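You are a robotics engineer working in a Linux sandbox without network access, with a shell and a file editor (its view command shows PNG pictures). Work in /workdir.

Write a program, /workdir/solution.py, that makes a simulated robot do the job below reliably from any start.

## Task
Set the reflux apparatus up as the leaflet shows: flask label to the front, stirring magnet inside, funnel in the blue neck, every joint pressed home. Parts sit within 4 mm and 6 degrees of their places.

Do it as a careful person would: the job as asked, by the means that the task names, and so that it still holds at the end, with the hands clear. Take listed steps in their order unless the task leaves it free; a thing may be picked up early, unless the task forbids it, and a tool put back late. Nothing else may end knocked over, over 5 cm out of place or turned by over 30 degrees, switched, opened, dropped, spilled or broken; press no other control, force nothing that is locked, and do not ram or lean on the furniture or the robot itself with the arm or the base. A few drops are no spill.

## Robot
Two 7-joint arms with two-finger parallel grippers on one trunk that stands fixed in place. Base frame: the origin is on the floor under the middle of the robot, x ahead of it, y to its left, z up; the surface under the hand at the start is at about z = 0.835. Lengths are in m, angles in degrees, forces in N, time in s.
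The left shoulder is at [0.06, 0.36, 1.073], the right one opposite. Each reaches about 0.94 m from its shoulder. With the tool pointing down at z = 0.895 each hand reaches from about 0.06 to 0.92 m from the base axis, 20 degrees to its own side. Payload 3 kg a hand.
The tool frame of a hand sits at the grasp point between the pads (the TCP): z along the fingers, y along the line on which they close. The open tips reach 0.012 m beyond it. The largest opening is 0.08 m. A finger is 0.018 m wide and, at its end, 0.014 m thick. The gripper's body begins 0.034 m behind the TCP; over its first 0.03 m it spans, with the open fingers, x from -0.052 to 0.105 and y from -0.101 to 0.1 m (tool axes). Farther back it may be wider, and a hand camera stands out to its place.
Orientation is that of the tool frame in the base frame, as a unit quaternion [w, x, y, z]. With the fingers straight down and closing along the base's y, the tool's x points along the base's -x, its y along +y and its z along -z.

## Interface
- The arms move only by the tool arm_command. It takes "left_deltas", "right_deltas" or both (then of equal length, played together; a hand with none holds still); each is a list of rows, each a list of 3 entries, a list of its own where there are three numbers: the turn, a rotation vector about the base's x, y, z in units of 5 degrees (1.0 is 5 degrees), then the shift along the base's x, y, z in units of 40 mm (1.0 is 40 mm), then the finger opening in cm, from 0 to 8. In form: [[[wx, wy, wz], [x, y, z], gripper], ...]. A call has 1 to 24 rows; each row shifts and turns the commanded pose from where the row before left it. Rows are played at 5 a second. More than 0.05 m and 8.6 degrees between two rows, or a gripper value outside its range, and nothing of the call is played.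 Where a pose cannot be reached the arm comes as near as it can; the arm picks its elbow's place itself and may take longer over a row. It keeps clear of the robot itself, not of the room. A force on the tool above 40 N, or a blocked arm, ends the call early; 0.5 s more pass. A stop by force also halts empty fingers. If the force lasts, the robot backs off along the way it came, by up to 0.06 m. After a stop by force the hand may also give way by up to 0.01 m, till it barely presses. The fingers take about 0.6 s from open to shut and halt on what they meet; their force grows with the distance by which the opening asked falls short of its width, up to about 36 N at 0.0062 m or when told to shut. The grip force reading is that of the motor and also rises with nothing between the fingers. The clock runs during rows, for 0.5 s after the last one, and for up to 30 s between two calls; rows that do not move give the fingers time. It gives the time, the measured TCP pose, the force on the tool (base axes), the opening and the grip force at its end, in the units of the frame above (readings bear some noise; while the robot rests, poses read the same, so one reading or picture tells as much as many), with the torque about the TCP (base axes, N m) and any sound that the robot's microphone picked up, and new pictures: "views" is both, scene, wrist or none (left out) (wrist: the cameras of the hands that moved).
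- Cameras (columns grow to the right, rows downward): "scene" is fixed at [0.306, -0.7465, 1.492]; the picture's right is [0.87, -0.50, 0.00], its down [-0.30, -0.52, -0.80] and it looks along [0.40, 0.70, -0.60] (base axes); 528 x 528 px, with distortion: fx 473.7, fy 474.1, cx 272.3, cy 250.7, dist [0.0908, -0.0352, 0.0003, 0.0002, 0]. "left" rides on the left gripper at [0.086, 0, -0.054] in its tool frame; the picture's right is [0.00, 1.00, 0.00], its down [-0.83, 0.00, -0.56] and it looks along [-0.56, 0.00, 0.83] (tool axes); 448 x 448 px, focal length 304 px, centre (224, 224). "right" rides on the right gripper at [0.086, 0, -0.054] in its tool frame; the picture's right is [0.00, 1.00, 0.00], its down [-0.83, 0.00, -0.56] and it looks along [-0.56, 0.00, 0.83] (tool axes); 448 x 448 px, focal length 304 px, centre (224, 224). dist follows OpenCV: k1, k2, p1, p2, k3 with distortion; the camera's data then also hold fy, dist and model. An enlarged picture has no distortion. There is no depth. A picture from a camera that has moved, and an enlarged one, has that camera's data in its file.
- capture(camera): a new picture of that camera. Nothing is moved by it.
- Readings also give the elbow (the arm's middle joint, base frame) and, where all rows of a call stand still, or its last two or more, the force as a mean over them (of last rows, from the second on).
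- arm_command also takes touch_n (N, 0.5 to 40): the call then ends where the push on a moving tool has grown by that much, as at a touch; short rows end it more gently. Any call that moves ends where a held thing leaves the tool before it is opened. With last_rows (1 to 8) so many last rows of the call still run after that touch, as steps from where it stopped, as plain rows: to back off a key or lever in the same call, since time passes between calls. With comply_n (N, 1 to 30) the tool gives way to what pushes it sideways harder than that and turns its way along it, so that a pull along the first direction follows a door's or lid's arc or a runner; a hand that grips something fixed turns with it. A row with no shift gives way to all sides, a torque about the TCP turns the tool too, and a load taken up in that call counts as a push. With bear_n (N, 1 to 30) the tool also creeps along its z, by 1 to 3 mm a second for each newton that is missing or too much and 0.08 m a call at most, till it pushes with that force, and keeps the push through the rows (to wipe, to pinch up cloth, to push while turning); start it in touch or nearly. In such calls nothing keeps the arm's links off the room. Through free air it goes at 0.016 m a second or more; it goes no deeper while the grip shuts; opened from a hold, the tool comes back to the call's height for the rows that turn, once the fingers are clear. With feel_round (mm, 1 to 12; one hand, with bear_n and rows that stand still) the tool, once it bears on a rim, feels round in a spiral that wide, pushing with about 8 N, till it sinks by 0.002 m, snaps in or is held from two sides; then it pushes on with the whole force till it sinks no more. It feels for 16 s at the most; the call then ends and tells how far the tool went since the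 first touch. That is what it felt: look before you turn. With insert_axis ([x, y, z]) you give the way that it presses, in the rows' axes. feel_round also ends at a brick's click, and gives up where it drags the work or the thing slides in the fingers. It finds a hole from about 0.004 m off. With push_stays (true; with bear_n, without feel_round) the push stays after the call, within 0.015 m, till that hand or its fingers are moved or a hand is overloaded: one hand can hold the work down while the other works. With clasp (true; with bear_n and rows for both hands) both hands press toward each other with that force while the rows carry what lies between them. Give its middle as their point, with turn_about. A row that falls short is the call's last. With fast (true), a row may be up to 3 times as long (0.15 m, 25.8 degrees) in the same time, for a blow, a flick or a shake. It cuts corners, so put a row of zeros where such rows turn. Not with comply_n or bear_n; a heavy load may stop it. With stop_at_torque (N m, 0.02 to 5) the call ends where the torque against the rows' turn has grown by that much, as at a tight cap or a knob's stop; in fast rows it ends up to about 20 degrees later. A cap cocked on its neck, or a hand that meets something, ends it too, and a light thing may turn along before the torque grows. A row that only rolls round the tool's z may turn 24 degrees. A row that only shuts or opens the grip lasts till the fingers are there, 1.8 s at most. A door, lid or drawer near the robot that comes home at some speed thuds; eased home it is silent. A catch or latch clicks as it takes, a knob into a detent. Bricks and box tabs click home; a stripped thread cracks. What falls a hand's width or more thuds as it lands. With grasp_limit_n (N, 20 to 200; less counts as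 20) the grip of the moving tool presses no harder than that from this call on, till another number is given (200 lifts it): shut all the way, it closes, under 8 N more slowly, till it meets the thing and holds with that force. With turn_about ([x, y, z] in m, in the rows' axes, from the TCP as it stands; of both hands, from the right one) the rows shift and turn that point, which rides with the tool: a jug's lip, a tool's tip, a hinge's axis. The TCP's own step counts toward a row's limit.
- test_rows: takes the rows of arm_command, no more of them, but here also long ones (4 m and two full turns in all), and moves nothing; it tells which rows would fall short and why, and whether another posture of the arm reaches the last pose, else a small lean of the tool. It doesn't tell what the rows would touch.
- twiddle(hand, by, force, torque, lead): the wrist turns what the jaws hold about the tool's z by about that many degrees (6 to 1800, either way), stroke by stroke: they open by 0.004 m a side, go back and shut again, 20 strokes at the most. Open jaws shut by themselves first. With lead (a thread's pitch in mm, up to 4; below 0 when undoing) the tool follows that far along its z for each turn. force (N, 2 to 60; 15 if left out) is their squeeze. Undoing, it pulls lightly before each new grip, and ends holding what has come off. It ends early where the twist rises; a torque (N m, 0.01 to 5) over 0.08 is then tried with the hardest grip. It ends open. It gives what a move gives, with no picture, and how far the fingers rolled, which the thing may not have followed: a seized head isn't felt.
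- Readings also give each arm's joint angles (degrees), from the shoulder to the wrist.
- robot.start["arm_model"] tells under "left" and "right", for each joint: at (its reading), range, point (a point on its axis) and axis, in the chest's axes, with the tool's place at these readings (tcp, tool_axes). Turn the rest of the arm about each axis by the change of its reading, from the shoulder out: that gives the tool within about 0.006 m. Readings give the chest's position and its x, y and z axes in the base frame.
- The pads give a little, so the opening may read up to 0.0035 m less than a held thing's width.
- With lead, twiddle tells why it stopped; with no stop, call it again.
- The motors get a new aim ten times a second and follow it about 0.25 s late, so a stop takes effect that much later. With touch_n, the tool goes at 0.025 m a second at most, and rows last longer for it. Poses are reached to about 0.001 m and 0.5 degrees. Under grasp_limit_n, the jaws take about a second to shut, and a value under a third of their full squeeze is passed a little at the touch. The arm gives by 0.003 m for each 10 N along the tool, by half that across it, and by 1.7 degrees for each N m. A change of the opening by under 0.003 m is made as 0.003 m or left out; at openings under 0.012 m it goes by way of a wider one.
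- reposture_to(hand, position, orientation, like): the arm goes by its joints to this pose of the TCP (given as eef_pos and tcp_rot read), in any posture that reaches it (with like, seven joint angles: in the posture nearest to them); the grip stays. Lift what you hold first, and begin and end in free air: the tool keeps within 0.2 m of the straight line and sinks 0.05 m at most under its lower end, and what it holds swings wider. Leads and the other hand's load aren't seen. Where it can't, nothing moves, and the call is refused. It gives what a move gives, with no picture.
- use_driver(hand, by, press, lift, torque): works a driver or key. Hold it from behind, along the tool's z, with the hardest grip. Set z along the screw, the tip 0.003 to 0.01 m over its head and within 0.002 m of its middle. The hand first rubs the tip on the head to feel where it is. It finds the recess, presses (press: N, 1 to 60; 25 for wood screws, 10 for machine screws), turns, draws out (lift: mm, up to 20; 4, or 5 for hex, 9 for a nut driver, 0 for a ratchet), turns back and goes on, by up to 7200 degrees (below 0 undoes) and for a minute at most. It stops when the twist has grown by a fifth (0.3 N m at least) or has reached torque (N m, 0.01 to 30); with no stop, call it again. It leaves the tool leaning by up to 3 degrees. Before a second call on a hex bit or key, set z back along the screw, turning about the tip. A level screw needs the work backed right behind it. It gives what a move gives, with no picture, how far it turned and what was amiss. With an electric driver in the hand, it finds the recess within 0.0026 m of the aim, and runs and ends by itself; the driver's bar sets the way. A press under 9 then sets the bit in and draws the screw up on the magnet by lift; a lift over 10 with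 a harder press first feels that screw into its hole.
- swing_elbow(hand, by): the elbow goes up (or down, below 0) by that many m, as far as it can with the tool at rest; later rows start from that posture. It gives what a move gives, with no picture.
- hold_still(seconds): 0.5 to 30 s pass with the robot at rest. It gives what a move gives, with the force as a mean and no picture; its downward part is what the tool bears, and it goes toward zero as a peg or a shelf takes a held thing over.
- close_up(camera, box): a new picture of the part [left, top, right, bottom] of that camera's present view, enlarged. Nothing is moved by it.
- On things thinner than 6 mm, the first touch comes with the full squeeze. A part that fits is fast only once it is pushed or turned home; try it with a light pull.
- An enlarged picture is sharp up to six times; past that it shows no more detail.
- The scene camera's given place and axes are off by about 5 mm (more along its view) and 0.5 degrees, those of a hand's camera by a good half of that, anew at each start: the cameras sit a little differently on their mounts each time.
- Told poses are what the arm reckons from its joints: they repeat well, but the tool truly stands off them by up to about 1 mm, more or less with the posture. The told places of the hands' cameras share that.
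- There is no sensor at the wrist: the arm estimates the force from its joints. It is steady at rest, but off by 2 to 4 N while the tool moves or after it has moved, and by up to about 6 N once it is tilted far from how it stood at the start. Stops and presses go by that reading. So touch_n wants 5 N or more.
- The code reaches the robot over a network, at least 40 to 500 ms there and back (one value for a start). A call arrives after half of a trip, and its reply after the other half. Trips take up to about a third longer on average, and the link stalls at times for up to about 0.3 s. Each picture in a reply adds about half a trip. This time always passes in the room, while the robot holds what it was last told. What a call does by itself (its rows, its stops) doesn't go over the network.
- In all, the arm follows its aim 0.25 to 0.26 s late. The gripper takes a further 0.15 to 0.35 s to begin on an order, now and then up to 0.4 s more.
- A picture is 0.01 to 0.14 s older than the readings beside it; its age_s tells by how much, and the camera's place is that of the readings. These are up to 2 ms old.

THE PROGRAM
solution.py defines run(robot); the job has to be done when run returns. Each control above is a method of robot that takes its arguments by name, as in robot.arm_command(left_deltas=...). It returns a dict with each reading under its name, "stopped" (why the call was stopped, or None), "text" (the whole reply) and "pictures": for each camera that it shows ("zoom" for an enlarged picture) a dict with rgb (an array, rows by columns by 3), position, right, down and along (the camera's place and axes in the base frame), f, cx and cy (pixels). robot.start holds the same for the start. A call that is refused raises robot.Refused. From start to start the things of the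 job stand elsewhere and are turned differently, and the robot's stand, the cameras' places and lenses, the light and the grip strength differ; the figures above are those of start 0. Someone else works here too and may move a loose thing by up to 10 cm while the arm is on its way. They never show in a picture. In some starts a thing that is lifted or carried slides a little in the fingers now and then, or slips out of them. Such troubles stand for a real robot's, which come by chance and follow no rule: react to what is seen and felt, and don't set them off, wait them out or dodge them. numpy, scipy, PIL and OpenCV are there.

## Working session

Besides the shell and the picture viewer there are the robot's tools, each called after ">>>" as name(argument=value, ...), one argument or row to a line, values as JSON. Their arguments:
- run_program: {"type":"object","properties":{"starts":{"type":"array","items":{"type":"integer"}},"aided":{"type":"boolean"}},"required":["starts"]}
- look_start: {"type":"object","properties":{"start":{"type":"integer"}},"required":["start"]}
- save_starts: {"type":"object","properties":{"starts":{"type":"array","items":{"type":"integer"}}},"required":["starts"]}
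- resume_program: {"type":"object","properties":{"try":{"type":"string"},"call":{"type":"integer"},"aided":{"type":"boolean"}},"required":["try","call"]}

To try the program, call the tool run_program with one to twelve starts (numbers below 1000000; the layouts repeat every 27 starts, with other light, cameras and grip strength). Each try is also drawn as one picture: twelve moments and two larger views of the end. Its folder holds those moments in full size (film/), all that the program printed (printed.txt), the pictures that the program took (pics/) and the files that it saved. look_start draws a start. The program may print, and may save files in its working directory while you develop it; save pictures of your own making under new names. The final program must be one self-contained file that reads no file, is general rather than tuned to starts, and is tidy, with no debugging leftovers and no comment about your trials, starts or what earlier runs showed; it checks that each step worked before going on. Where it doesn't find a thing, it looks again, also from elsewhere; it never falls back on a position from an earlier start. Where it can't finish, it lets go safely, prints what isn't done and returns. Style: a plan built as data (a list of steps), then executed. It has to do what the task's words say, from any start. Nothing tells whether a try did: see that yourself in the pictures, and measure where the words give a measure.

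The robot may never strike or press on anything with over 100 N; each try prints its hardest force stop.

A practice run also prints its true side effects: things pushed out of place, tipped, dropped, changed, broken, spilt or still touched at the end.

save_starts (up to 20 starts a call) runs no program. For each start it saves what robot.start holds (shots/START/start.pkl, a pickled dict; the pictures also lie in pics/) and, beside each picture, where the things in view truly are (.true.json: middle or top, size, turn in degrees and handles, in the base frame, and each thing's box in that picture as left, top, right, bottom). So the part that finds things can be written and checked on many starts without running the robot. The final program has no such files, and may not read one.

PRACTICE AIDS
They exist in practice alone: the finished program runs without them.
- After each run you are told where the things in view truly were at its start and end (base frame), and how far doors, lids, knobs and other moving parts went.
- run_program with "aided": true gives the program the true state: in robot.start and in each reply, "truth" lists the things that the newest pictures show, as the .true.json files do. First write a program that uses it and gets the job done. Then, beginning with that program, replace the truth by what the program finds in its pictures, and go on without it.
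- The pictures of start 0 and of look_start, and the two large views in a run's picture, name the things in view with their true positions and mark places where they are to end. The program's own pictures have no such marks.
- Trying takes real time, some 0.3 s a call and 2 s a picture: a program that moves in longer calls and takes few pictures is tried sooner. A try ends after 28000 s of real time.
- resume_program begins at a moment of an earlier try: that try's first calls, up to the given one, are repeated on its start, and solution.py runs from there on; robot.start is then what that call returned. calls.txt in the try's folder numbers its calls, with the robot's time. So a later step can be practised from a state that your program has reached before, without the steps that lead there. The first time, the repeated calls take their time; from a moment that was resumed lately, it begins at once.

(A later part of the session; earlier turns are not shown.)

```bash
cd /workdir && sed -n 360,466p src/d_find.py; echo ------; sed -n 1,30p src/i_bench.py; sed -n 158,301p src/i_bench.py
```

```text
def grid(x0, x1, y0, y1, step):
    return np.stack(np.meshgrid(np.arange(x0, x1, step), np.arange(y0, y1, step)), -1).reshape(-1, 2)


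def alike(part, A, B, within):
    """Whether two poses put both ends of a part's axis in the same places."""
    ends = np.array(part.shape.bounds) * EZ
    return norm(apply(A, ends) - apply(B, ends)).max() < within


def distinct(part, scored, within):
    """Scored poses, the best first, without those that are like a better one."""
    kept = []
    for T, score in sorted(scored, key=lambda pair: -pair[1]):
        if not any(alike(part, T, other, within) for other, _ in kept):
            kept.append((T, score))
    return kept


def better(fit, rivals, margin):
    """A fit, or the best of its rivals if that beats it by the margin."""
    return max([fit, *rivals], key=lambda other: other.quality + margin * (other is fit))


def best_roll(name, fit, views, world, fit_from):
    """A fit, or a better one that is turned about the part's axis. It takes more than one view to turn it far."""
    part = PARTS[name]
    if name == "flask":
        return better(fit, [fit_from(fit.pose @ frame(turn(EZ, roll))) for roll in (-18, -12, -6, 6, 12, 18)], 0.03)
    if not part.spurs:
        return fit

    def evidence(T):
        edges = EdgeProfiles(part.spurs, T, views, T[:3, 3], 4 * MM, 1.5 * MM, others)
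        return max((edges.support(np.r_[0, 0, 0, T[:3, 2] * np.radians(roll)]) - 0.35).sum() for roll in range(-6, 7, 3))

    others = [*screens_for(name, world), (part.body, fit.pose)]
    poses = fit.pose @ frame(turn(EZ, np.arange(0, 360, 15) if len(views) > 1 else np.array([0, -15, 15])))
    best = np.argmax([evidence(T) + 3 * (k == 0) for k, T in enumerate(poses)])
    fit = fit_from(poses[best]) if best else fit
    turned = fit_pose(part.spurs, fit.pose, views, 0.2 * MM, [0.05, 0.05, 5], others, fit.pose[:3, :3], np.zeros(3))
    return Fit(turned.pose if turned.quality > 0.35 else fit.pose, fit.quality, fit.by_view)


def variants(name, T):
    """A pose, and those that look much like it from afar."""
    turns = [np.eye(3), *[turn(EX, 180)] * (name in ("adaptor", "sleeve", "condenser"))]
    if name == "sleeve":
        up = axes_from(EZ, T[2, :3])
        turns += [up @ turn(axis, angle) for axis in (EX, EY) for angle in (90, -90)]
    middle, slips = PARTS[name].shape.middle * EZ, (11 * MM, -11 * MM) * (name == "dial")
    return [T @ frame(R, middle - R @ middle) for R in turns] + [T @ frame(p=slip * EZ) for slip in slips]


def at_rest(name, T, world):
    """The pose near this one in which the part lies or stands level on what is under it, if there is one."""
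    part = PARTS[name]
    tilt, middle = angle_between(T[:3, 2], EZ), apply(T, part.shape.middle * EZ)
    level = min((0, *part.lying, 180), key=lambda t: abs(t - tilt))
    if abs(level - tilt) > (45 if name == "magnet" else np.degrees(2.5 * MM / part.shape.extent)):
        return None
    T = turned_about(T, turn(cross(EZ, T[:3, 2] + 1e-9), level - tilt), middle)
    room = world.pose("racks")[:3, 3]
    drop = apply(T, part.shape.skin(0.005))[:, 2].min() - room[2] - ground_height(middle - room)
    return shifted(T, -drop * EZ) if abs(drop) < (4 if name == "magnet" else 3) * MM else None


def roll_error(name, tilt):
    """How far (degrees) to search a part's turn about its own axis, where its axis is known to this tilt."""
    return {0: 0.01, 45: 12, 60: 12, 360: tilt * (1 if name in ("flask", "block") else 2.5)}[PARTS[name].period]


def screens_for(name, world):
    return [thing for other, thing in world.things.items() if other not in (name, "counter", "shelf")]


def fit_part(name, T, views, world, shift, tilt=None):
    """Fit a part near a pose, free in all directions."""
    shape = PARTS[name].shape
    tilt = tilt or min(1.3 * np.degrees(shift / shape.extent), 14)
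    return fit_pose(shape, T, views, shift, [tilt, tilt, roll_error(name, tilt)], screens_for(name, world),
                    T[:3, :3], shape.middle * EZ)


def fit_resting(name, T, views, world, shift):
    """Fit a part that keeps its height and its tilt."""
    shape, axes = PARTS[name].shape, axes_from(T[:3, 2], EZ)
    tilt, upward = min(1.3 * np.degrees(shift / shape.extent), 12), axes[2] ** 2
    tilts = 0.2 * min(tilt, 4) + upward * tilt
    tilts[2] = roll_error(name, tilt)
    return fit_pose(shape, T, views, 0.5 * MM + (1 - upward) * shift, tilts, screens_for(name, world),
                    axes, shape.middle * EZ)


def fit_upright(name, T, views, others, shift):
    """Fit a part of the tower, which stays upright."""
    part = PARTS[name]
    yaw = 0.01 if name not in ("block", "flask") else 0.5 * shift / MM
    return fit_pose(part.shape, T, views, [shift, shift, 0.3 * shift], [0.01, 0.01, yaw], others, pivot=np.zeros(3))


def refit(name, T, views, world, shift):
    """Fit a part near a pose; if it lies level there, it is taken to stay so."""
    if name == "block":
        return fit_upright(name, T, views, screens_for(name, world), shift)
    rest = at_rest(name, T, world)
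    return fit_part(name, T, views, world, shift) if rest is None else fit_resting(name, rest, views, world, shift)
------


# ---------------------------------------------------------------- keeping track of things

PARK = {hand: frame(DOWN, (0.40, 0.42 * SIDE[hand], 1.2)) for hand in HANDS}
STATIONS = {hand: [frame(turn(EZ, yaw) @ DOWN, (x, y, 1.14)) for x, y, yaw in stations] for hand, stations in (
    ("right", [(0.56, -0.50, 0), (0.56, -0.22, 0), (0.69, -0.10, -90), (0.70, -0.36, -90), (0.70, -0.40, 0),
               (0.70, -0.58, 90), (0.70, -0.30, 90), (0.69, -0.12, 20)]),
    ("left", [(0.56, 0.27, 0), (0.56, 0.0, 0), (0.69, 0.08, 90), (0.70, 0.22, 0), (0.70, 0.36, -90), (0.69, 0.10, -90)]))}
SURE, PLAUSIBLE, FAINT = 0.42, 0.28, 0.21
SOFT = ("sleeve", "bung")

Held = collections.namedtuple("Held", "hand name grasp width")


def best_fit(name, T, views, world, fit_from, slips=()):
    """The best fit from a pose and its look-alikes. fit_from takes a pose and how much wider to search, 0 to 1.

    Where that is not sure, wider searches have their say, and those from the poses that a slip would give.
    """
    fit, flipped = fit_from(T, 0), variants(name, T)[1:]
    rivals = [fit_from(start, 0) for start in flipped]
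    if name == "flask" or better(fit, rivals, 0).quality < SURE + 0.1:
        fit = better(fit, [fit_from(T, 1), *(fit_from(start, 0.3) for start in slips)], 0.04)
        rivals += [fit_from(start, 1) for start in flipped]
    fit = better(fit, rivals, 0.08)
    return best_roll(name, fit, views, world, lambda start: fit_from(start, 0))


class Bench:
    def free_hands(self):
        return [hand for hand in HANDS if not (self.held and self.held.hand == hand)]

    def views_of(self, centre, subject=None):
        """Up to six views of a place from all round, taken as they are asked for; low and close ones of a subject there."""
        hand = max(self.free_hands(), key=lambda hand: SIDE[hand] * centre[1])
        if not self.held:
            self.park(OTHER[hand])
        self.rig.grip(hand, OPEN)
        world, taken = self.around(hand), []
        points, screens = centre + 0.03 * np.array([EX, EY, EZ, -EX, -EY]), screens_for(subject, world.without(*self.lost))
        elevations = (20, 35) if subject else (45, 65)
        costs, bearings, tools, q = self.planner.viewpoints(hand, points, world, screens, (0.28, 0.34), elevations)
        while len(taken) < 6 and len(costs) and np.isfinite(costs.min()):
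            crowding = sum(ramp(abs(wrap(bearings - bearing)), 110, 0) for bearing in taken)
            k = np.argmin(costs + 3 * crowding + 0.004 * abs(q - self.rig.joints(hand)).max(1))
            costs[abs(q - q[k]).max(1) < 25] = np.inf
            with contextlib.suppress(NoWay):
                self.go(hand, tools[k], q[k])
                taken.append(bearings[k])
                yield self.rig.look(hand, centre, 0.085) if subject else self.rig.look(hand)

    def views_of_all(self):
        """Views of the whole counter, each from a little beside the survey's station."""
        for hand in self.free_hands():
            if not self.held:
                self.park(OTHER[hand])
            self.rig.grip(hand, OPEN)
            for station in STATIONS[hand]:
                station = shifted(station, self.planner.rng.uniform(-0.03, 0.03, 3))
                if self.around(hand).hand_gap(station[None], OPEN)[0] > 0.018:
                    with contextlib.suppress(NoWay):
                        self.reach(hand, station)
                        yield self.rig.look(hand)

    def look_at(self, hand, name, T):
        """A close view of a part at a pose."""
        shape = PARTS[name].shape
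        return self.rig.look(hand, apply(T, shape.middle), shape.extent + 0.015)

    def confirm(self, hand, name, shift=2.5 * MM, earlier=()):
        """See that a part, unless it is hidden, is in its place, and note its exact pose; else it is lost. Gives the views."""
        T = self.world.pose(name)
        views = [*earlier, self.look_at(hand, name, T)]
        fit = best_fit(name, T, views, self.world,
                       lambda start, wide: refit(name, start, views, self.world, shift + 4 * MM * wide))
        if len(fit.by_view) and (fit.quality < FAINT or fit.by_view[-1] < FAINT):
            self.lost.add(name)
            raise Trouble(f"the {name} is not where it was")
        if fit.quality > PLAUSIBLE:
            self.put(name, fit.pose)
        return views

    def follow_up(self, name):
        """Find a part that has just been left on the counter; it may have rolled or toppled."""
        self.lost.add(name)
        self.find_lost()

    def fit_held(self, views):
        """Measure how the held part sits between the pads, where it may have swung or slid. Gives the fit's quality."""
        hand, name, _, _ = self.held
        T, tool, part = self.held_pose(), self.rig.tool(hand), PARTS[name]
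        closing, pivot = tool[:3, 1], apply(tool, PAD * EZ)
        roll = max(roll_error(name, 2.0), 4 * (name == "flask"))

        def fit_from(start, wide):
            scale = 0.5 if name == "magnet" else 1 + 1.5 * wide
            fit = fit_pose(part.shape, start, views, np.multiply((1.4, 2.3, 2.3), scale * MM),
                           [4.5 + 8 * wide, 1.7 + wide, roll], screens_for(name, self.world),
                           axes_from(start[:3, 2], closing), apply(inverse(start), pivot))
            return fit if part.shape.distance(apply(inverse(fit.pose) @ tool, BETWEEN_PADS)).min() < 2 * MM else Fit(start)

        swings = (-40, -30, -20, -10, 10, 20, 30, 40) if part.shape.extent > 0.04 else ()
        slips = [turned_about(T, turn(closing, swing), pivot) for swing in swings]
        slips += [shifted(T, slide * (closing[2] * closing - EZ)) for slide in (8 * MM, 16 * MM, 24 * MM) if swings]
        fit = best_fit(name, T, views, self.world, fit_from, slips)
        if fit.quality > PLAUSIBLE:
            self.held = self.held._replace(grasp=inverse(fit.pose) @ tool)
        return fit.quality

    def in_the_way(self, hold):
        """All that the free hand has to keep clear of while the other one goes to a hold and away from it."""
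        shift = hold.tool[:3, 3] - self.rig.tool(hold.hand)[:3, 3]
        offsets = shift / 2, shift, shift + hold.away / 2, shift + hold.away
        return self.around(OTHER[hold.hand]).joined({
            (key, k): (body, shifted(pose, offset))
            for key, (body, pose) in self.rig.body(hold.hand).items() for k, offset in enumerate(offsets)})

    def stations(self, name, hold, mouth):
        """Pairs of viewpoints from which the other hand sees a held part and its host."""
        hand, shape, T = OTHER[self.held.hand], PARTS[name].shape, self.held_pose()
        tip = apply(T, shape.bounds[0] * EZ) if name != "magnet" else T[:3, 3]
        points = np.array([mouth, mouth + 4 * MM * EZ, tip, tip + 8 * MM * EZ, apply(T, shape.middle)])
        screens = screens_for(name, self.around(hand).without(PARTS[name].host))
        pointer = None if PARTS[name].pointer is None else (apply(T, PARTS[name].pointer), [*screens, (shape, T)])
        return self.planner.view_sets(hand, self.rig.joints(hand), points, self.in_the_way(hold), screens, pointer, self.barred)

    def watch_flask(self, hold, place):
        """Bring the free hand's camera to where it sees a place in the flask from above. Gives whether it came there."""
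        hand = OTHER[hold.hand]
        screens = [*screens_for("flask", self.around(hand).without("block")), (NECKS, self.world.pose("flask"))]
        points = place + 0.012 * np.array([EX, -EX, EY, -EY, 0 * EZ])
        costs, _, tools, q = self.planner.viewpoints(hand, points, self.in_the_way(hold), screens, (0.3, 0.36), (52, 44))
        for k in np.argsort(costs + 0.004 * abs(q - self.rig.joints(hand)).max(1))[:40:5]:
            with contextlib.suppress(NoWay):
                self.go(hand, tools[k], q[k])
                return True
        return False

    def locate(self, name, views, others):
        """Note the exact pose of a part of the tower, and give it."""
        fit_from = functools.partial(fit_upright, name, views=views, others=others, shift=3 * MM)
        fit = fit_from(self.world.pose(name))
        if name == "flask":
            fit = best_roll(name, fit, views, self.world, fit_from)
        if fit.quality < FAINT:
            raise Unseen(f"the {name} is not where it was")
        self.put(name, fit.pose)
        return fit.pose

    def observe(self, name, stations, mouth):
        """Measure with the other hand's camera how the held part stands over its host. Gives whether that part shows well."""
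        hand, host, groups = OTHER[self.held.hand], PARTS[name].host, []
        shape, T = PARTS[name].shape, self.held_pose()
        low, high = mouth - 0.04 * EZ, apply(T, shape.bounds[1] * EZ)
        radius = max(norm(high - low) / 2 + 0.01, 0.085 * (host in ("block", "flask")))
        for tool, q in stations:
            self.barred.append(q)
            self.go(hand, tool, q)
            self.barred.pop()
            groups.append([self.rig.look(hand, (low + high) / 2, radius)])
            if radius > 0.07 and name != "flask":
                groups[-1].append(self.rig.look(hand, mouth + 0.01 * EZ, 0.035))
        views = [view for group in groups for view in group]
        others = [*screens_for(host, self.world), (shape, T)]
        place = self.locate(host, views, others)
        for group in groups:
            offset = fit_pose(PARTS[host].shape, place, group[-1:], [MM, MM, 0.01 * MM], 0.01, others,
                              group[0].pose[:3, :3]).pose[:3, 3] - place[:3, 3]
            for view in group:
                view.pose = shifted(view.pose, -offset)
        if name not in SOFT:
            views.append(self.look_at(self.held.hand, name, T))
        return self.fit_held(views) > PLAUSIBLE
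```

```bash
cd /workdir && sed -n 1,599p src/j_job.py | head -c 29500
```

```text
# ---------------------------------------------------------------- the job

GATE = 15 * MM
TOUCH, PRESS, LEAN = 8.0, 30.0, 0.6
UNLOCKED = ("block", "dial", "magnet")
SETBACKS = (Trouble, LookupError, ValueError)  # The last two come of a part that is struck off and of a fit that breaks down.


def bearers(name):
    """The joints that bear a push on a part, from the flask's up to its own."""
    return [] if name in UNLOCKED else [*bearers(PARTS[name].host), name]


def seat_in(world, name):
    """Where a part belongs; for the magnet, where it is let go."""
    front = world.pose("block")[:3, 0] - EX if name in ("flask", "dial") else world.pose("flask")[:3, 0]
    return frame(axes_from(EZ, front) @ turn(EX, 90 * (name == "magnet")),
                 apply(world.pose(PARTS[name].host), PARTS[name].seat[:3, 3]))


class Job(Bench):
    """The handling of the parts."""

    def __init__(self, robot):
        super().__init__(robot)
        self.site = self.source = None
        self.retries = collections.Counter()
        self.failed, self.doubtful = [], set()

    def creep(self, hand, goal, slack):
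        """Move gently to a pose. Gives whether the tool came within the slack of it before it touched anything."""
        reply = self.rig.move(hand, goal, 0.01, gently=6 * MM, touch_n=TOUCH)
        return not reply["stopped"] or separation(self.rig.tool(hand), goal)[0] < slack

    def descend(self, hand, name, goal, slack=4 * MM):
        """Creep from the present pose to one at a part; where something is in the way, go back."""
        start = self.rig.aim[hand]
        if not self.creep(hand, goal, slack):
            self.rig.move(hand, start)
            self.lost.add(name)
            raise Trouble(f"something is in the way at the {name}")

    def take(self, name, hold):
        """Pick a part up."""
        hand, before = hold.hand, self.world.pose(name)
        self.failed.append(hold.tool)
        self.park(OTHER[hand])
        self.rig.grip(hand, hold.opening)
        self.go(hand, shifted(hold.tool, hold.away), hold.q)
        views = self.confirm(hand, name)
        for share in (0.45, 0):
            T = self.world.pose(name)
            tool = carried(name, before, T) @ hold.tool
            grasp = only(inverse(T) @ tool, hold.width)
            hover = shifted(tool, hold.away)
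            if angle_between(before[:3, 2], T[:3, 2]) > 30 or not self.planner.holds(
                    name, T, grasp, self.world, hold.rise, [hand], -0.3 * MM):
                self.rig.move(hand, shifted(hold.tool, hold.away))
                raise Replan
            if share:
                if separation(hover, self.rig.aim[hand])[0] > 2 * MM:
                    self.rig.move(hand, hover)
                self.rig.move(hand, shifted(tool, share * hold.away), rest=1)
                self.confirm(hand, name, earlier=views)
        self.descend(hand, name, tool)
        try:
            self.confirm(hand, name, 1.5 * MM)
            seen = self.world.pose(name)
            stray = apply(carried(name, T, seen), tool[:3, 3]) - tool[:3, 3]
            if norm(stray) > 5 * MM:
                raise Trouble(f"the {name} has moved")
            if norm(stray) > 2 * MM and abs(T[2, 2]) > 0.7:
                self.creep(hand, shifted(tool, stray * (1, 1, 0)), 0)
                T = shifted(T, stray * (1, 1, 0))
            width = self.rig.grip(hand, 0, grasp_limit_n=200)
            if not 1.5 * MM < width < hold.width + 4 * MM:
                self.lost.add(name)
                raise Trouble(f"the fingers missed the {name}")
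        except Trouble:
            self.rig.grip(hand, hold.opening)
            self.rig.move(hand, hover)
            raise
        self.held = Held(hand, name, squeezed(inverse(T) @ self.rig.tool(hand)), width + 2 * MM)
        self.source = hold._replace(tool=self.rig.tool(hand))
        del self.world.things[name]
        self.rig.move(hand, shifted(self.rig.aim[hand], hold.rise * EZ), 0.01, rest=1)
        self.check_grip()
        self.failed.pop()
        if name not in SOFT:
            self.fit_held([self.look_at(hand, name, self.held_pose())])

    def check_grip(self):
        """See that the held part is still between the fingers; else it is lost."""
        if self.held and self.rig.width(self.held.hand) < 0.5 * self.held.width - 1.5 * MM + 1.5 * MM * (self.held.width < 0.01):
            name, T = self.held.name, self.held_pose()
            self.held = None
            self.world.put(name, shifted(T, (TABLE - apply(T, PARTS[name].shape.skin(0.008))[:, 2].min()) * EZ))
            self.lost.add(name)
            raise Trouble(f"the {name} has slipped out of the fingers")

    def let_go(self, hold, T):
        """Open the fingers at a part's new pose and draw the hand away."""
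        hand, name = self.held.hand, self.held.name
        self.rig.relax(hand, self.rig.aim[hand])
        self.rig.grip(hand, hold.opening)
        self.held, self.barred = None, []
        self.world.put(name, T)
        self.rig.move(hand, shifted(self.rig.aim[hand], hold.away), 0.01)

    def ways_to(self, T, rise, planned=Planner.holds):
        """The ways to bring the held part to a pose, or to one that is like it."""
        hand, name, grasp, width = self.held
        return planned(self.planner, name, T, as_held(name, grasp, width), self.world, rise, [hand], -0.5 * MM)

    def put_down(self, spot=None, zones=()):
        """Lay the held part on the counter: at this pose if it can be, else where there is room, else where it came from."""
        hand, name = self.held.hand, self.held.name
        self.park(OTHER[hand])
        spots = [pose for pose, _ in self.planner.spots(name, self.held_pose(), self.world.joined(dict(zones)), [hand])]
        holds = (hold for T in (spots if spot is None else [spot, *spots])
                 for hold in self.ways_to(shifted(T, 1.5 * MM * EZ), 0.05)[:1])
        for hold in itertools.chain(itertools.islice(holds, 4), [self.source]):
            with contextlib.suppress(NoWay):
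                self.go(hand, shifted(hold.tool, hold.rise * EZ), hold.q)
                break
        else:
            raise Trouble(f"there is no room to put the {name} down")
        self.check_grip()
        self.creep(hand, shifted(hold.tool, -1.5 * MM * EZ), 0)
        self.let_go(hold, shifted(hold.tool, -1.5 * MM * EZ * (hold is not self.source)) @ inverse(self.held.grasp))
        self.follow_up(name)

    def nudge(self, name, stroke):
        """Press the fingertips on a lying part and slide or turn it."""
        hand, first = stroke.hand, stroke.tools[0]
        self.park(OTHER[hand])
        self.rig.grip(hand, STRADDLE if name == "flask" else 0)
        self.go(hand, backed(first, HOVER), stroke.q)
        before = self.world.pose(name)
        self.confirm(hand, name)
        T = self.world.pose(name)
        if angle_between(before[:3, 2], T[:3, 2]) > 8:
            raise Replan
        offset = (self.middle(name) - apply(before, PARTS[name].shape.middle)) * (1, 1, 0)
        self.rig.move(hand, backed(shifted(first, offset), 0.03))
        self.descend(hand, name, shifted(first, offset), 8 * MM)
        offset[2] = max(self.rig.aim[hand][2, 3] - first[2, 3], 0) - 4 * MM
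        for tool in corners(stroke.tools):
            if self.rig.move(hand, shifted(tool, offset), 0.008, touch_n=15)["stopped"]:
                break
        reached = frame(tool[:3, :3], (*self.rig.aim[hand][:2, 3], tool[2, 3]))
        self.world.put(name, reached @ inverse(first) @ before)
        self.rig.move(hand, backed(self.rig.aim[hand], HOVER), 0.01)
        self.follow_up(name)

    def future(self, name):
        """The world as it will be when it is a part's turn."""
        world = self.world.plus("block", self.world.pose("block") if self.site is None else self.site)
        for other in itertools.takewhile(lambda part: part != name, ORDER):
            if other not in self.tower:
                world.put(other, seat_in(world, other))
        return world

    def picks(self, name, T, spare=False):
        """The ways to pick a part up; those cost more that are like one that has failed."""
        holds = self.planner.picks(name, T, self.world, grasps_of(name, spare))
        offsets = [[separation(hold.tool, tool) for tool in self.failed] for hold in holds]
        return cheapest_first(holds, [sum(0.7 * ramp(angle, 60, 10) for gap, angle in row if gap < 0.02) for row in offsets])

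    def fetch(self, name, aside=False, zones=(), waiting=()):
        """Take a part in a grasp that suits its seat, or just move it aside, to a free spot outside of the zones.

        A part that the fingers cannot get at is slid into the open, or its neighbours are moved away.
        """
        for _ in range(10):
            with contextlib.suppress(Replan):
                if (rest := at_rest(name, self.world.pose(name), self.world)) is not None:
                    self.world.put(name, rest)
                T, future = upright_roll(name, self.world.pose(name)), self.future(name)
                seats = self.planner.seats(name, seat_in(future, name), grasps_of(name), future, PARTS[name].dip + GATE)
                picks = self.picks(name, T)
                pair = None if aside else best_pair(picks, seats)
                if pair and pair[0].cost + pair[1].cost < 2.6:
                    return self.take(name, pair[0])
                hemmed, picks = not picks, picks or self.picks(name, T, True)
                cost, hold, spot = self.planner.relay(name, T, picks, seats, self.world, future, dict(zones))
                if pair and pair[0].cost + pair[1].cost < cost + 1.5:
                    return self.take(name, pair[0])
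                slidable = abs(T[2, 2]) < 0.7 and name not in ("flask", "dial")
                if hemmed and slidable and (cost > 8 or hold.cost > 1.6):
                    stroke = self.planner.nudge(name, T, self.world)
                    if stroke and stroke.worth > 1:
                        self.nudge(name, stroke)
                        continue
                if hold is None:
                    self.make_room(name, zones, waiting)
                    continue
                self.take(name, hold)
                self.put_down(spot, zones)
                if aside:
                    return
        raise Trouble(f"the {name} cannot be taken in a fitting grasp")

    def make_room(self, name, zones, waiting):
        """Move the neighbour that hems a part in most, or else slide the part as far as it goes."""
        def ease(world):
            return min(hold.cost for spare in (False, True)
                       for hold in [*self.planner.picks(name, T, world, grasps_of(name, spare)), Hold(10, *[None] * 9)])
        T, top = self.world.pose(name), self.middle(name) + np.outer([0, 0.05, 0.1], EZ)
        gaps = {other: self.world.only(other).clearance(top, np.array([0.03, 0.08, 0.08]), 0.1)
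                for other in self.loose() if other not in (name, *waiting)}
        near = [other for other in gaps if gaps[other] < 0.05]
        stroke = self.planner.swivel(T, self.world) if name == "flask" else self.planner.nudge(name, T, self.world)
        if near and len(waiting) < 2 and (stroke is None or ease(self.world.without(*near)) < 10):
            zones = {**dict(zones), "round the " + name: (Balls(top[:1], np.array([0.12])), np.eye(4))}
            worst = min(near, key=lambda other: gaps[other] + ease(self.world.without(other)))
            return self.fetch(worst, True, zones, (*waiting, name))
        if stroke is None:
            self.lost.add(name)
            raise Hemmed(f"the fingers cannot get at the {name}")
        self.nudge(name, stroke)

    def seat_for_held(self):
        """The held part's seat; a part that has no front may stay turned as it is."""
        seat = seat_in(self.world, self.held.name)
        roll = angle_about(seat[:3, 2], seat[:3, 0], self.held_pose()[:3, 0])
        return seat @ frame(turn(EZ, roll * (PARTS[self.held.name].period != 360)))

    def line_up(self, name):
        """Bring a part over its host, where the other hand can see it if that may be. Gives its hold at the seat."""
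        if not self.held:
            self.fetch(name)
        hand, rise, arrived = self.held.hand, PARTS[name].dip + GATE, False
        for way in unlike(self.ways_to(seat_in(self.world, name), rise, Planner.seats), 35)[:3]:
            self.park(OTHER[hand])
            with contextlib.suppress(NoWay):
                self.go(hand, shifted(way.tool, rise * EZ), way.q)
                self.check_grip()
                arrived, hold = True, self.set_right(way)
                if hold:
                    return hold
                self.barred = []
        if not arrived:
            self.put_down()
            raise Replan
        return self.hover(rise)

    def set_right(self, way):
        """Set the held part straight over its seat by the other hand's camera. Gives its hold there, or None if unseen."""
        name, misses = self.held.name, []
        self.rig.grip(OTHER[way.hand], OPEN)
        for stations in self.stations(name, way, self.mouth(name)):
            try:
                for _ in range(4):
                    seen, misses = self.observe(name, stations, self.mouth(name)), []
                    self.check_grip()
                    if not seen:
                        break
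                    stations.reverse()
                    distance, angle = separation(self.held_pose(), shifted(self.seat_for_held(), way.rise * EZ))
                    hold = self.hover(way.rise)
                    if distance < 4 * MM and angle < 3:
                        return hold
            except NoWay:
                continue
            except Unseen as miss:
                self.barred += [q for _, q in stations[:1]]
                misses.append(miss)
                if len(misses) == 2:
                    break
        if misses:
            self.lost.add("block")
            raise misses[-1]
        return None

    def hover(self, rise):
        """Set the held part straight over its seat, from close by. Gives its hold at the seat."""
        (hand, name, grasp, width), seat = self.held, self.seat_for_held()
        ways = self.planner.holds(name, seat, only(grasp, width), self.world, rise, [hand], -MM)
        distance, angle = separation(self.held_pose(), shifted(seat, rise * EZ))
        if not ways or distance > 0.08 or angle > 25:
            raise Replan
        self.rig.move(hand, shifted(ways[0].tool, rise * EZ), 0.01, rest=1)
        return ways[0]

    def mouth(self, name):
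        """The middle of the opening that takes a part."""
        return seat_in(self.world, name)[:3, 3] + (PARTS[name].dip - 0.012 * (name == "magnet")) * EZ

    def open_joints(self):
        """How many of the tower's joints have not snapped home, or have popped since."""
        return sum(name not in UNLOCKED for name in self.tower) - sum(self.rig.clicks)

    def insert(self, hold):
        """Find the mouth with the held part's tip, and lower it onto its seat. Gives the force that the tool bears idle."""
        rig, hand, name = self.rig, self.held.hand, self.held.name
        gate, dip, stalls = rig.aim[hand], PARTS[name].dip, 0
        idle = rig.sink(hand, shifted(hold.tool, (dip + 2 * MM) * EZ), inverse(self.held.grasp)[:3, 3])
        for _ in range(12):
            left, push = rig.tool(hand)[2, 3] - hold.tool[2, 3], rig.force(hand)[2] - idle[2]
            entered = left < dip - 3 * MM
            if (left < 2.5 * MM or (entered and left < 6 * MM and (push > 4 or stalls))
                    or (stalls > 1 and left < min(dip / 2, GATE))):
                return idle
            if stalls > 2:
                break
            if stalls and not entered:
                rig.feel(hand)
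                stalls += 1
            else:
                drop = left - MM if left < 0.012 else min(left - 6 * MM, 0.04)
                stalls += bool(rig.give_way(hand, idle, drop, touch_n=TOUCH)["stopped"])
            self.check_grip()
        rig.move(hand, gate, 0.01)
        raise Trouble(f"the {name} does not go into the {PARTS[name].host}")

    def press(self, hand, idle, since, gain=1):
        """Push down, harder and harder, till so many more joints are locked than before a given click, and ease off.

        Over a side neck the push leans toward the flask's foot. It ends early where a pop follows a snap.
        """
        rig = self.rig
        start, top = rig.aim[hand], rig.tool(hand)[2, 3]
        foot = seat_in(self.world, "flask")[:3, 3] - start[:3, 3]
        aside = np.hypot(*foot[:2]) > 0.02
        for _ in range(26):
            push, slid, heard = rig.force(hand)[2] - idle[2], top - rig.tool(hand)[2, 3], rig.clicks[since:]
            if sum(heard) >= gain or (1 in heard and heard[-1] < 0) or push > PRESS - 4 * aside or slid > 0.01:
                break
            lean = aside * LEAN * (push + 4) * foot / foot[2]
            if rig.give_way(hand, idle + lean, (2 if push < 9 else 1.3) * MM)["stopped"]:
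                break
        rig.relax(hand, start)

    def install(self, name):
        """Fetch a part and press it home in its host. One that is held off its axis is taken anew for the press."""
        hold = self.line_up(name)
        hand, gate, since = hold.hand, self.rig.aim[hold.hand], len(self.rig.clicks)
        try:
            idle = self.insert(hold)
            if centred(hold):
                self.press(hand, idle, since, 1 + (name == "condenser" and self.open_joints() > 0))
                if 1 not in self.rig.clicks[since:] and self.retries[name] < 2:
                    self.retries[name] += 1
                    self.rig.move(hand, gate, 0.01)
                    raise Trouble(f"the {name} does not snap home")
            self.let_go(hold, self.seat_for_held())
        finally:
            if self.rig.clicks[since:] != [1]:
                self.doubt(name)
        self.tower.append(name)
        with contextlib.suppress(Trouble):
            self.secure()

    def stand_in(self, name):
        """Fetch a part, lower it into its well and see that it stays there."""
        hold = self.line_up(name)
        self.insert(hold)
        self.let_go(hold, self.seat_for_held())
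        self.confirm(hold.hand, name)
        if not alike(PARTS[name], self.world.pose(name), seat_in(self.world, name), 0.01):
            raise Trouble(f"the {name} does not stand in its well")
        self.tower.append(name)

    def drop_in(self, name):
        """Fetch a part and let it fall into the flask. If it is not seen to arrive there, it must be nowhere else."""
        hold = self.line_up(name)
        bottom = shifted(self.seat_for_held(), -0.14 * EZ)
        eye = OTHER[hold.hand] if self.watch_flask(hold, bottom[:3, 3]) else hold.hand
        self.insert(hold)
        before = self.rig.look(eye, bottom[:3, 3], 0.03)
        self.rig.grip(hold.hand, hold.opening)
        arrived = changed_share(before, self.rig.look(eye, bottom[:3, 3], 0.03)) > 0.01
        self.let_go(hold, bottom)
        if not arrived:
            self.lost.add(name)
            self.find_lost()
            T = self.world.pose(name) if name in self.world.things else bottom
            if separation(T, bottom)[0] > 0.05 and at_rest(name, T, self.world) is not None:
                raise Trouble(f"the {name} has missed the flask")
            self.world.put(name, bottom)
        self.tower.append(name)

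    def doubt(self, name):
        """Note that the joints that bore the work on a part may be open."""
        self.doubtful |= set(bearers(name))

    def secure(self):
        """While a joint is open, press the doubtful ones again, the lowest first. One that stays silent is locked.

        Where the fingers cannot get at the flask, it is pressed by way of the condenser, once that is in.
        """
        for _ in range(20):
            if self.open_joints() <= 0:
                self.doubtful = set()
                return
            names = sorted(self.doubtful, key=lambda name: (len(bearers(name)), ORDER.index(name)))[:1]
            since = len(self.rig.clicks)
            if not names:
                break
            if not self.press_again(names[0]) and names == ["flask"]:
                if "condenser" not in self.tower:
                    return
                names.append("condenser")
                self.press_again("condenser")
            heard = self.rig.clicks[since:]
            if 1 not in heard:
                self.doubtful -= set(names)
            if -1 in heard:
                self.doubtful |= {"flask", *bearers(names[-1])[:-1]}
        raise Trouble("a joint has not been heard to snap home")

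    def secure_all(self):
        self.doubtful |= set(self.tower) - set(UNLOCKED)
        self.secure()

    def press_again(self, name):
        return self.work_on(name, lambda hand, idle: self.press(hand, idle, len(self.rig.clicks)))

    def work_on(self, name, work):
        """Take hold of a part of the tower, work on it and let go. Gives whether the fingers could get at it.

        work takes the hand and the force that its tool bears idle.
        """
        holds = self.planner.holds(name, self.world.pose(name), grasps_of(name), self.world, 0.01)
        for hold in list(filter(centred, holds))[:12:4]:
            hand = hold.hand
            try:
                self.park(OTHER[hand])
                self.rig.grip(hand, hold.opening)
                self.go(hand, shifted(hold.tool, hold.away), hold.q)
            except NoWay:
                continue
            arrived, before = self.creep(hand, hold.tool, 2 * MM), self.world.pose(name)
            if arrived:
                idle = self.rig.force(hand)
                self.rig.grip(hand, 0, grasp_limit_n=200)
                work(hand, idle)
                self.rig.grip(hand, hold.opening)
            self.rig.move(hand, self.world.pose(name) @ inverse(before) @ shifted(hold.tool, hold.away), 0.01)
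            if arrived:
                return True
        return False

    def square_up(self):
        """Where the work has turned the tower, take it by the condenser and turn its front back toward the robot."""
        def turn_back(hand, _):
            self.rig.move(hand, change @ self.rig.aim[hand], 0.005, rest=2)
            self.put("flask", change @ flask)

        for _ in range(3):
            flask = self.world.pose("flask")
            error = angle_about(EZ, flask[:3, 0], -EX)
            if abs(error) < 3.5:
                return
            change = turned_about(np.eye(4), turn(EZ, np.clip(error, -12, 12)), flask[:3, 3])
            self.work_on("condenser", turn_back)
            views = itertools.islice(self.views_of(apply(flask, 0.075 * EZ), "flask"), 3)
            self.locate("flask", list(views), screens_for("flask", self.world))
        raise Trouble("the apparatus stays turned aside")

    def block_goal(self):
        """The place for the block, its front toward the robot, for which the fewest parts have to be moved first.

        Gives its pose, the zones to keep free and the parts that lie in its way or that the tower would hem in.
        """
        start, room = self.world.pose("block")[:3, 3], self.world.pose("racks")[:3, 3]
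        order = [name for name in ORDER if name in self.loose()]
        picks = {name: self.planner.picks(name, self.world.pose(name), self.world.without("block", *order[:k]))
                 for k, name in enumerate(order)}
        options = []
        for X, Y in grid(0.01, 0.15, 0.24, 0.37, 0.02):
            goal = frame(turn(EZ, 180), room + (X, Y, 0))
            lane = np.linspace(start, goal[:3, 3], 12) + 0.02 * EZ
            zones = {"lane": (Balls(lane, np.r_[np.full(11, 0.095), 0.11]), np.eye(4))}
            tower, blockers = World().plus("block", goal), []
            for name in ORDER:
                if name in picks:
                    skin = self.world.skin(name)
                    free = self.planner.any_free(picks[name], tower) if picks[name] else norm(skin - lane[-1]).min() > 0.17
                    if World(zones).clearance(skin) < 0 or not free:
                        blockers.append(name)
                tower.put(name, seat_in(tower, name))
            tight = self.world.only("racks", "leaflet").clearance(lane[3:], 0.075) < 0
            options.append((len(blockers) + 5 * tight + 8 * abs(goal[0, 3] - 0.68) + 4 * abs(goal[1, 3]), goal, zones, blockers))
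        return min(options, key=lambda option: option[0])[1:]

    def set_up(self, name):
        """Clear the way for the block and the arm, and drag the block by its rim to where both hands can work on it."""
        self.site, zones, blockers = self.block_goal()
        strokes = (self.planner.haul(self.world.pose(name), self.site, self.world.without(*gone))
                   for gone in (blockers, self.loose()))
        for stroke in itertools.islice(filter(None, strokes), 1):
            sweep = {"arm": (Balls(*self.rig.arms[stroke.hand].balls(stroke.q)), np.eye(4)),
                     "hand": (hand_shape(round(RIM_OPENING / MM)), stroke.tools[0])}
            blockers += [other for other in self.loose()
                         if other not in blockers and World(sweep).clearance(self.world.skin(other)) < 4 * MM]
            zones.update(sweep)
        for blocker in blockers:
            with contextlib.suppress(Hemmed):
                self.fetch(blocker, True, zones)
        self.find(name)
        for _ in range(6):
            distance, angle = separation(self.world.pose(name), self.site)
            if distance < 0.02 and angle < 2.5:
                self.site = None
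                return
            with contextlib.suppress(Replan):
                self.drag(name, self.planner.haul(self.world.pose(name), self.site, self.world))
        raise Trouble("the block does not come to its place")

    def drag(self, name, stroke):
        if stroke is None:
            raise Trouble("the block cannot be moved")
        hand, before = stroke.hand, self.world.pose(name)
        self.park(OTHER[hand])
        self.rig.grip(hand, RIM_OPENING)
        self.go(hand, backed(stroke.tools[0], HOVER), stroke.q)
        self.confirm(hand, name)
        if separation(before, self.world.pose(name))[0] > 4 * MM:
            raise Replan
        self.descend(hand, name, stroke.tools[0])
        try:
            self.confirm(hand, name)
            if not 0.012 < self.rig.grip(hand, 0, grasp_limit_n=28) < 0.03:
                self.lost.add(name)
                raise Trouble("the fingers missed the block's rim")
            for tool in stroke.tools[[0, -1]]:
                self.rig.move(hand, shifted(tool, -3 * MM * EZ), 0.008)
            moved = self.rig.tool(hand) @ inverse(stroke.tools[0]) @ before
            self.put(name, frame(axes_from(EZ, moved[:3, 0]), (*moved[:2, 3], before[2, 3])))
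        finally:
            self.rig.relax(hand, self.rig.tool(hand))
            self.rig.grip(hand, RIM_OPENING)
            self.rig.move(hand, backed(self.rig.aim[hand], HOVER))
        self.confirm(hand, name, 5 * MM)

    def attempt(self, step):
        """Carry a step out, starting over after each trouble. Gives the last trouble if it was not done."""
        for _ in range(step.tries):
            try:
                self.check_grip()
                if self.held and self.held.name != step.part:
                    self.put_down()
                if step.part:
                    self.find(step.part)
                return step.action(self, *filter(None, [step.part]))
            except SETBACKS as trouble:
                last = trouble
        return last

    def withdraw(self):
        """Put down what is held, and take the hands away."""
        with contextlib.suppress(*SETBACKS):
            self.check_grip()
            if self.held:
                self.put_down()
        if self.held:
            hand = self.held.hand
            self.creep(hand, shifted(self.rig.aim[hand], (TABLE - self.rig.aim[hand][2, 3]) * EZ), 0)
            self.rig.grip(hand, self.held.width + WIDE)
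            self.rig.move(hand, backed(self.rig.aim[hand], HOVER), 0.01)
            self.held = None
        for hand in HANDS:
            with contextlib.suppress(*SETBACKS):
                self.park(hand)


Step = collections.namedtuple("Step", "text action part tries", defaults=(None, 8))
PLAN = [
    Step("find the parts", Job.survey, tries=3),
    Step("set the heating block up", Job.set_up, "block"),
    Step("flask into the block, label to the front", Job.install, "flask"),
    Step("dial thermometer into the block's well", Job.stand_in, "dial"),
    Step("stirring magnet into the flask", Job.drop_in, "magnet"),
    Step("adaptor into the red neck", Job.install, "adaptor"),
    Step("sleeve onto the adaptor", Job.install, "sleeve"),
    Step("stem thermometer through the sleeve", Job.install, "thermometer"),
    Step("funnel into the blue neck", Job.install, "funnel"),
    Step("stopper into the funnel", Job.install, "stopper"),
    Step("condenser into the middle neck", Job.install, "condenser"),
    Step("drying tube onto the condenser", Job.install, "drying tube"),
    Step("bung into the drying tube", Job.install, "bung"),
    Step("label still to the front", Job.square_up, tries=2),
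    Step("every joint pressed home", Job.secure_all, tries=3),
]
ORDER = [step.part for ste
```

```bash
cd /workdir && sed -n 586,600p src/j_job.py; sed -n 30,157p src/i_bench.py; cat tools/ed.py
```

```text
    Step("label still to the front", Job.square_up, tries=2),
    Step("every joint pressed home", Job.secure_all, tries=3),
]
ORDER = [step.part for step in PLAN if step.part not in (None, "block")]


def run(robot):
    job = Job(robot)
    for k, step in enumerate(PLAN):
        trouble = job.attempt(step)
        if trouble:
            print(f"Not done, because {trouble}: " + "; ".join(step.text for step in PLAN[k:]))
            break
    job.withdraw()
class Bench:
    """Knows where things are, looks for them again when they have moved, and takes the arms past them."""

    def __init__(self, robot):
        self.rig = Rig(robot)
        self.planner = Planner(self.rig.arms)
        self.world = World()
        self.tower = ["block"]
        self.lost = set()
        self.held = None
        self.barred = []

    def loose(self):
        return [name for name in PARTS if name in self.world.things and name not in self.tower]

    def middle(self, name):
        return apply(self.world.pose(name), PARTS[name].shape.middle)

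    def held_pose(self):
        return self.rig.tool(self.held.hand) @ inverse(self.held.grasp)

    def put(self, name, T):
        """Note a part's pose; the whole tower goes along with any of its parts."""
        if name in self.tower and name in self.world.things:
            change = T @ inverse(self.world.pose(name))
            for other in self.tower:
                self.world.put(other, change @ self.world.pose(other))
        self.world.put(name, T)

    def around(self, hand):
        """All that a hand has to keep clear of."""
        world = self.world.joined(self.rig.body(OTHER[hand]))
        return world.plus(self.held.name, self.held_pose()) if self.held and self.held.hand != hand else world

    def go(self, hand, tool, q):
        """Take a hand, and what it holds, to a pose with about this posture."""
        load = None
        if self.held and self.held.hand == hand:
            skin = PARTS[self.held.name].shape.skin(0.008)
            load = apply(inverse(self.held.grasp), skin[::1 + len(skin) // 200])
        path = self.planner.route(hand, self.rig.joints(hand), self.rig.arms[hand].follow(q, tool)[0],
                                  self.around(hand).joined(TRUNK), self.rig.width(hand), load)
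        if path is None:
            raise NoWay(f"the {hand} hand finds no free way")
        self.rig.travel(hand, path, tool)
        self.rig.move(hand, tool)

    def reach(self, hand, tool):
        """Take a hand to a pose in its easiest posture."""
        (q,), (cost,) = self.planner.postures(hand, self.around(hand), tool[None])
        if not np.isfinite(cost):
            raise NoWay(f"the {hand} hand cannot reach a pose")
        self.go(hand, tool, q)

    def park(self, hand):
        """Take a hand out of the way; the other one goes first where it bars that."""
        if separation(self.rig.tool(hand), PARK[hand])[0] > 0.02:
            try:
                self.reach(hand, PARK[hand])
            except NoWay:
                self.reach(OTHER[hand], PARK[OTHER[hand]])
                self.reach(hand, PARK[hand])

    def survey(self):
        """Look over the whole counter, set the cameras right and find the room and the parts."""
        views, close_ups = [], {hand: [] for hand in HANDS}
        for hand, stations in STATIONS.items():
            self.rig.move(OTHER[hand], PARK[OTHER[hand]], 0.04)
            for k, station in enumerate(stations):
                self.rig.move(hand, station, 0.04, rest=1)
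                views.append((hand, self.rig.look(hand)))
                close_ups[hand] += [self.rig.look(hand, box=box) for box in FINGER_BOXES if k in (1, 2)]
        self.rig.move(hand, PARK[hand], 0.04)
        self.rig.calibrate(views, close_ups)
        views = [view for _, view in views]
        racks = Search(views, World()).racks()
        if racks.quality < 0.3:
            raise Trouble("the racks are not to be seen")
        self.world = World({name: (shape, racks.pose) for name, shape in FURNITURE.items()})
        self.world.things["leaflet"] = (LEAFLET, Search(views, self.world).leaflet().pose)
        self.lost = set(PARTS)
        self.search(list(PARTS), views)
        self.find_lost()

    def search(self, names, views, last=None):
        """Search views for lost parts. One that shows faintly, or seems to lean, stays lost till a closer look agrees."""
        search = Search(views, self.world.without(*names, *(self.tower if "block" in names else ())))
        for name in names:
            known = self.world.pose(name) if name in self.world.things else None
            fit, merit = search.block(known) if name == "block" else search.part(name, last)
            again = known is not None and alike(PARTS[name], fit.pose, known, 0.025)
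            settled = last is not None or at_rest(name, fit.pose, self.world) is not None
            if (merit > SURE and settled) or (again and merit > FAINT and fit.quality > SURE):
                self.lost.discard(name)
            if name not in self.lost or (merit > FAINT and known is None):
                self.put(name, fit.pose)
                search.world.put(name, fit.pose)
                search.explain(name)

    def search_nearby(self):
        """Look for each lost part round the place where it last was. Those whose place it has taken are lost in turn."""
        for name in (name for name in PARTS if name in self.lost and name in self.world.things):
            last, views = self.world.pose(name), []
            for view in self.views_of(self.middle(name) * (1, 1, 0) + (TABLE + 0.03) * EZ):
                views.append(view)
                if len(views) in (3, 6):
                    self.search([name], views, last)
                if name not in self.lost:
                    self.lost |= {other for other in self.loose()
                                  if other != name and self.world.only(other).clearance(self.world.skin(name)) < -6 * MM}
                    break

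    def find_lost(self):
        """Look for the lost parts nearby, and then all over the counter. What is not found is struck off."""
        self.search_nearby()
        if self.lost:
            self.world = self.world.without(*(self.lost - {"block"}))
            self.search([name for name in PARTS if name in self.lost], list(self.views_of_all()))
            self.search_nearby()
            self.world, self.lost = self.world.without(*(self.lost - {"block"})), self.lost & {"block"}

    def find(self, name):
        """Make sure that the block and a part are known."""
        self.lost |= {name, "block"} - set(self.world.things) - {self.held and self.held.name}
        self.find_lost()
        if self.lost or not (self.held or name in self.world.things):
            raise Trouble(f"the {'block' if self.lost else name} is not to be found")

def sub(path, old, new, count=1):
    path='/workdir/'+(path if '.' in path else 'src/'+path+'.py'); s=open(path).read()
    assert s.count(old)>=1, ('missing',path,old[:60])
    assert count==0 or s.count(old)==count, ('count',s.count(old),old[:60])
    open(path,'w').write(s.replace(old,new))
def between(path, start, end, new):
    path='/workdir/'+(path if '.' in path else 'src/'+path+'.py'); s=open(path).read()
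    i=s.index(start); j=s.index(end,i+1) if end else len(s)
    open(path,'w').write(s[:i]+new+s[j:])
```

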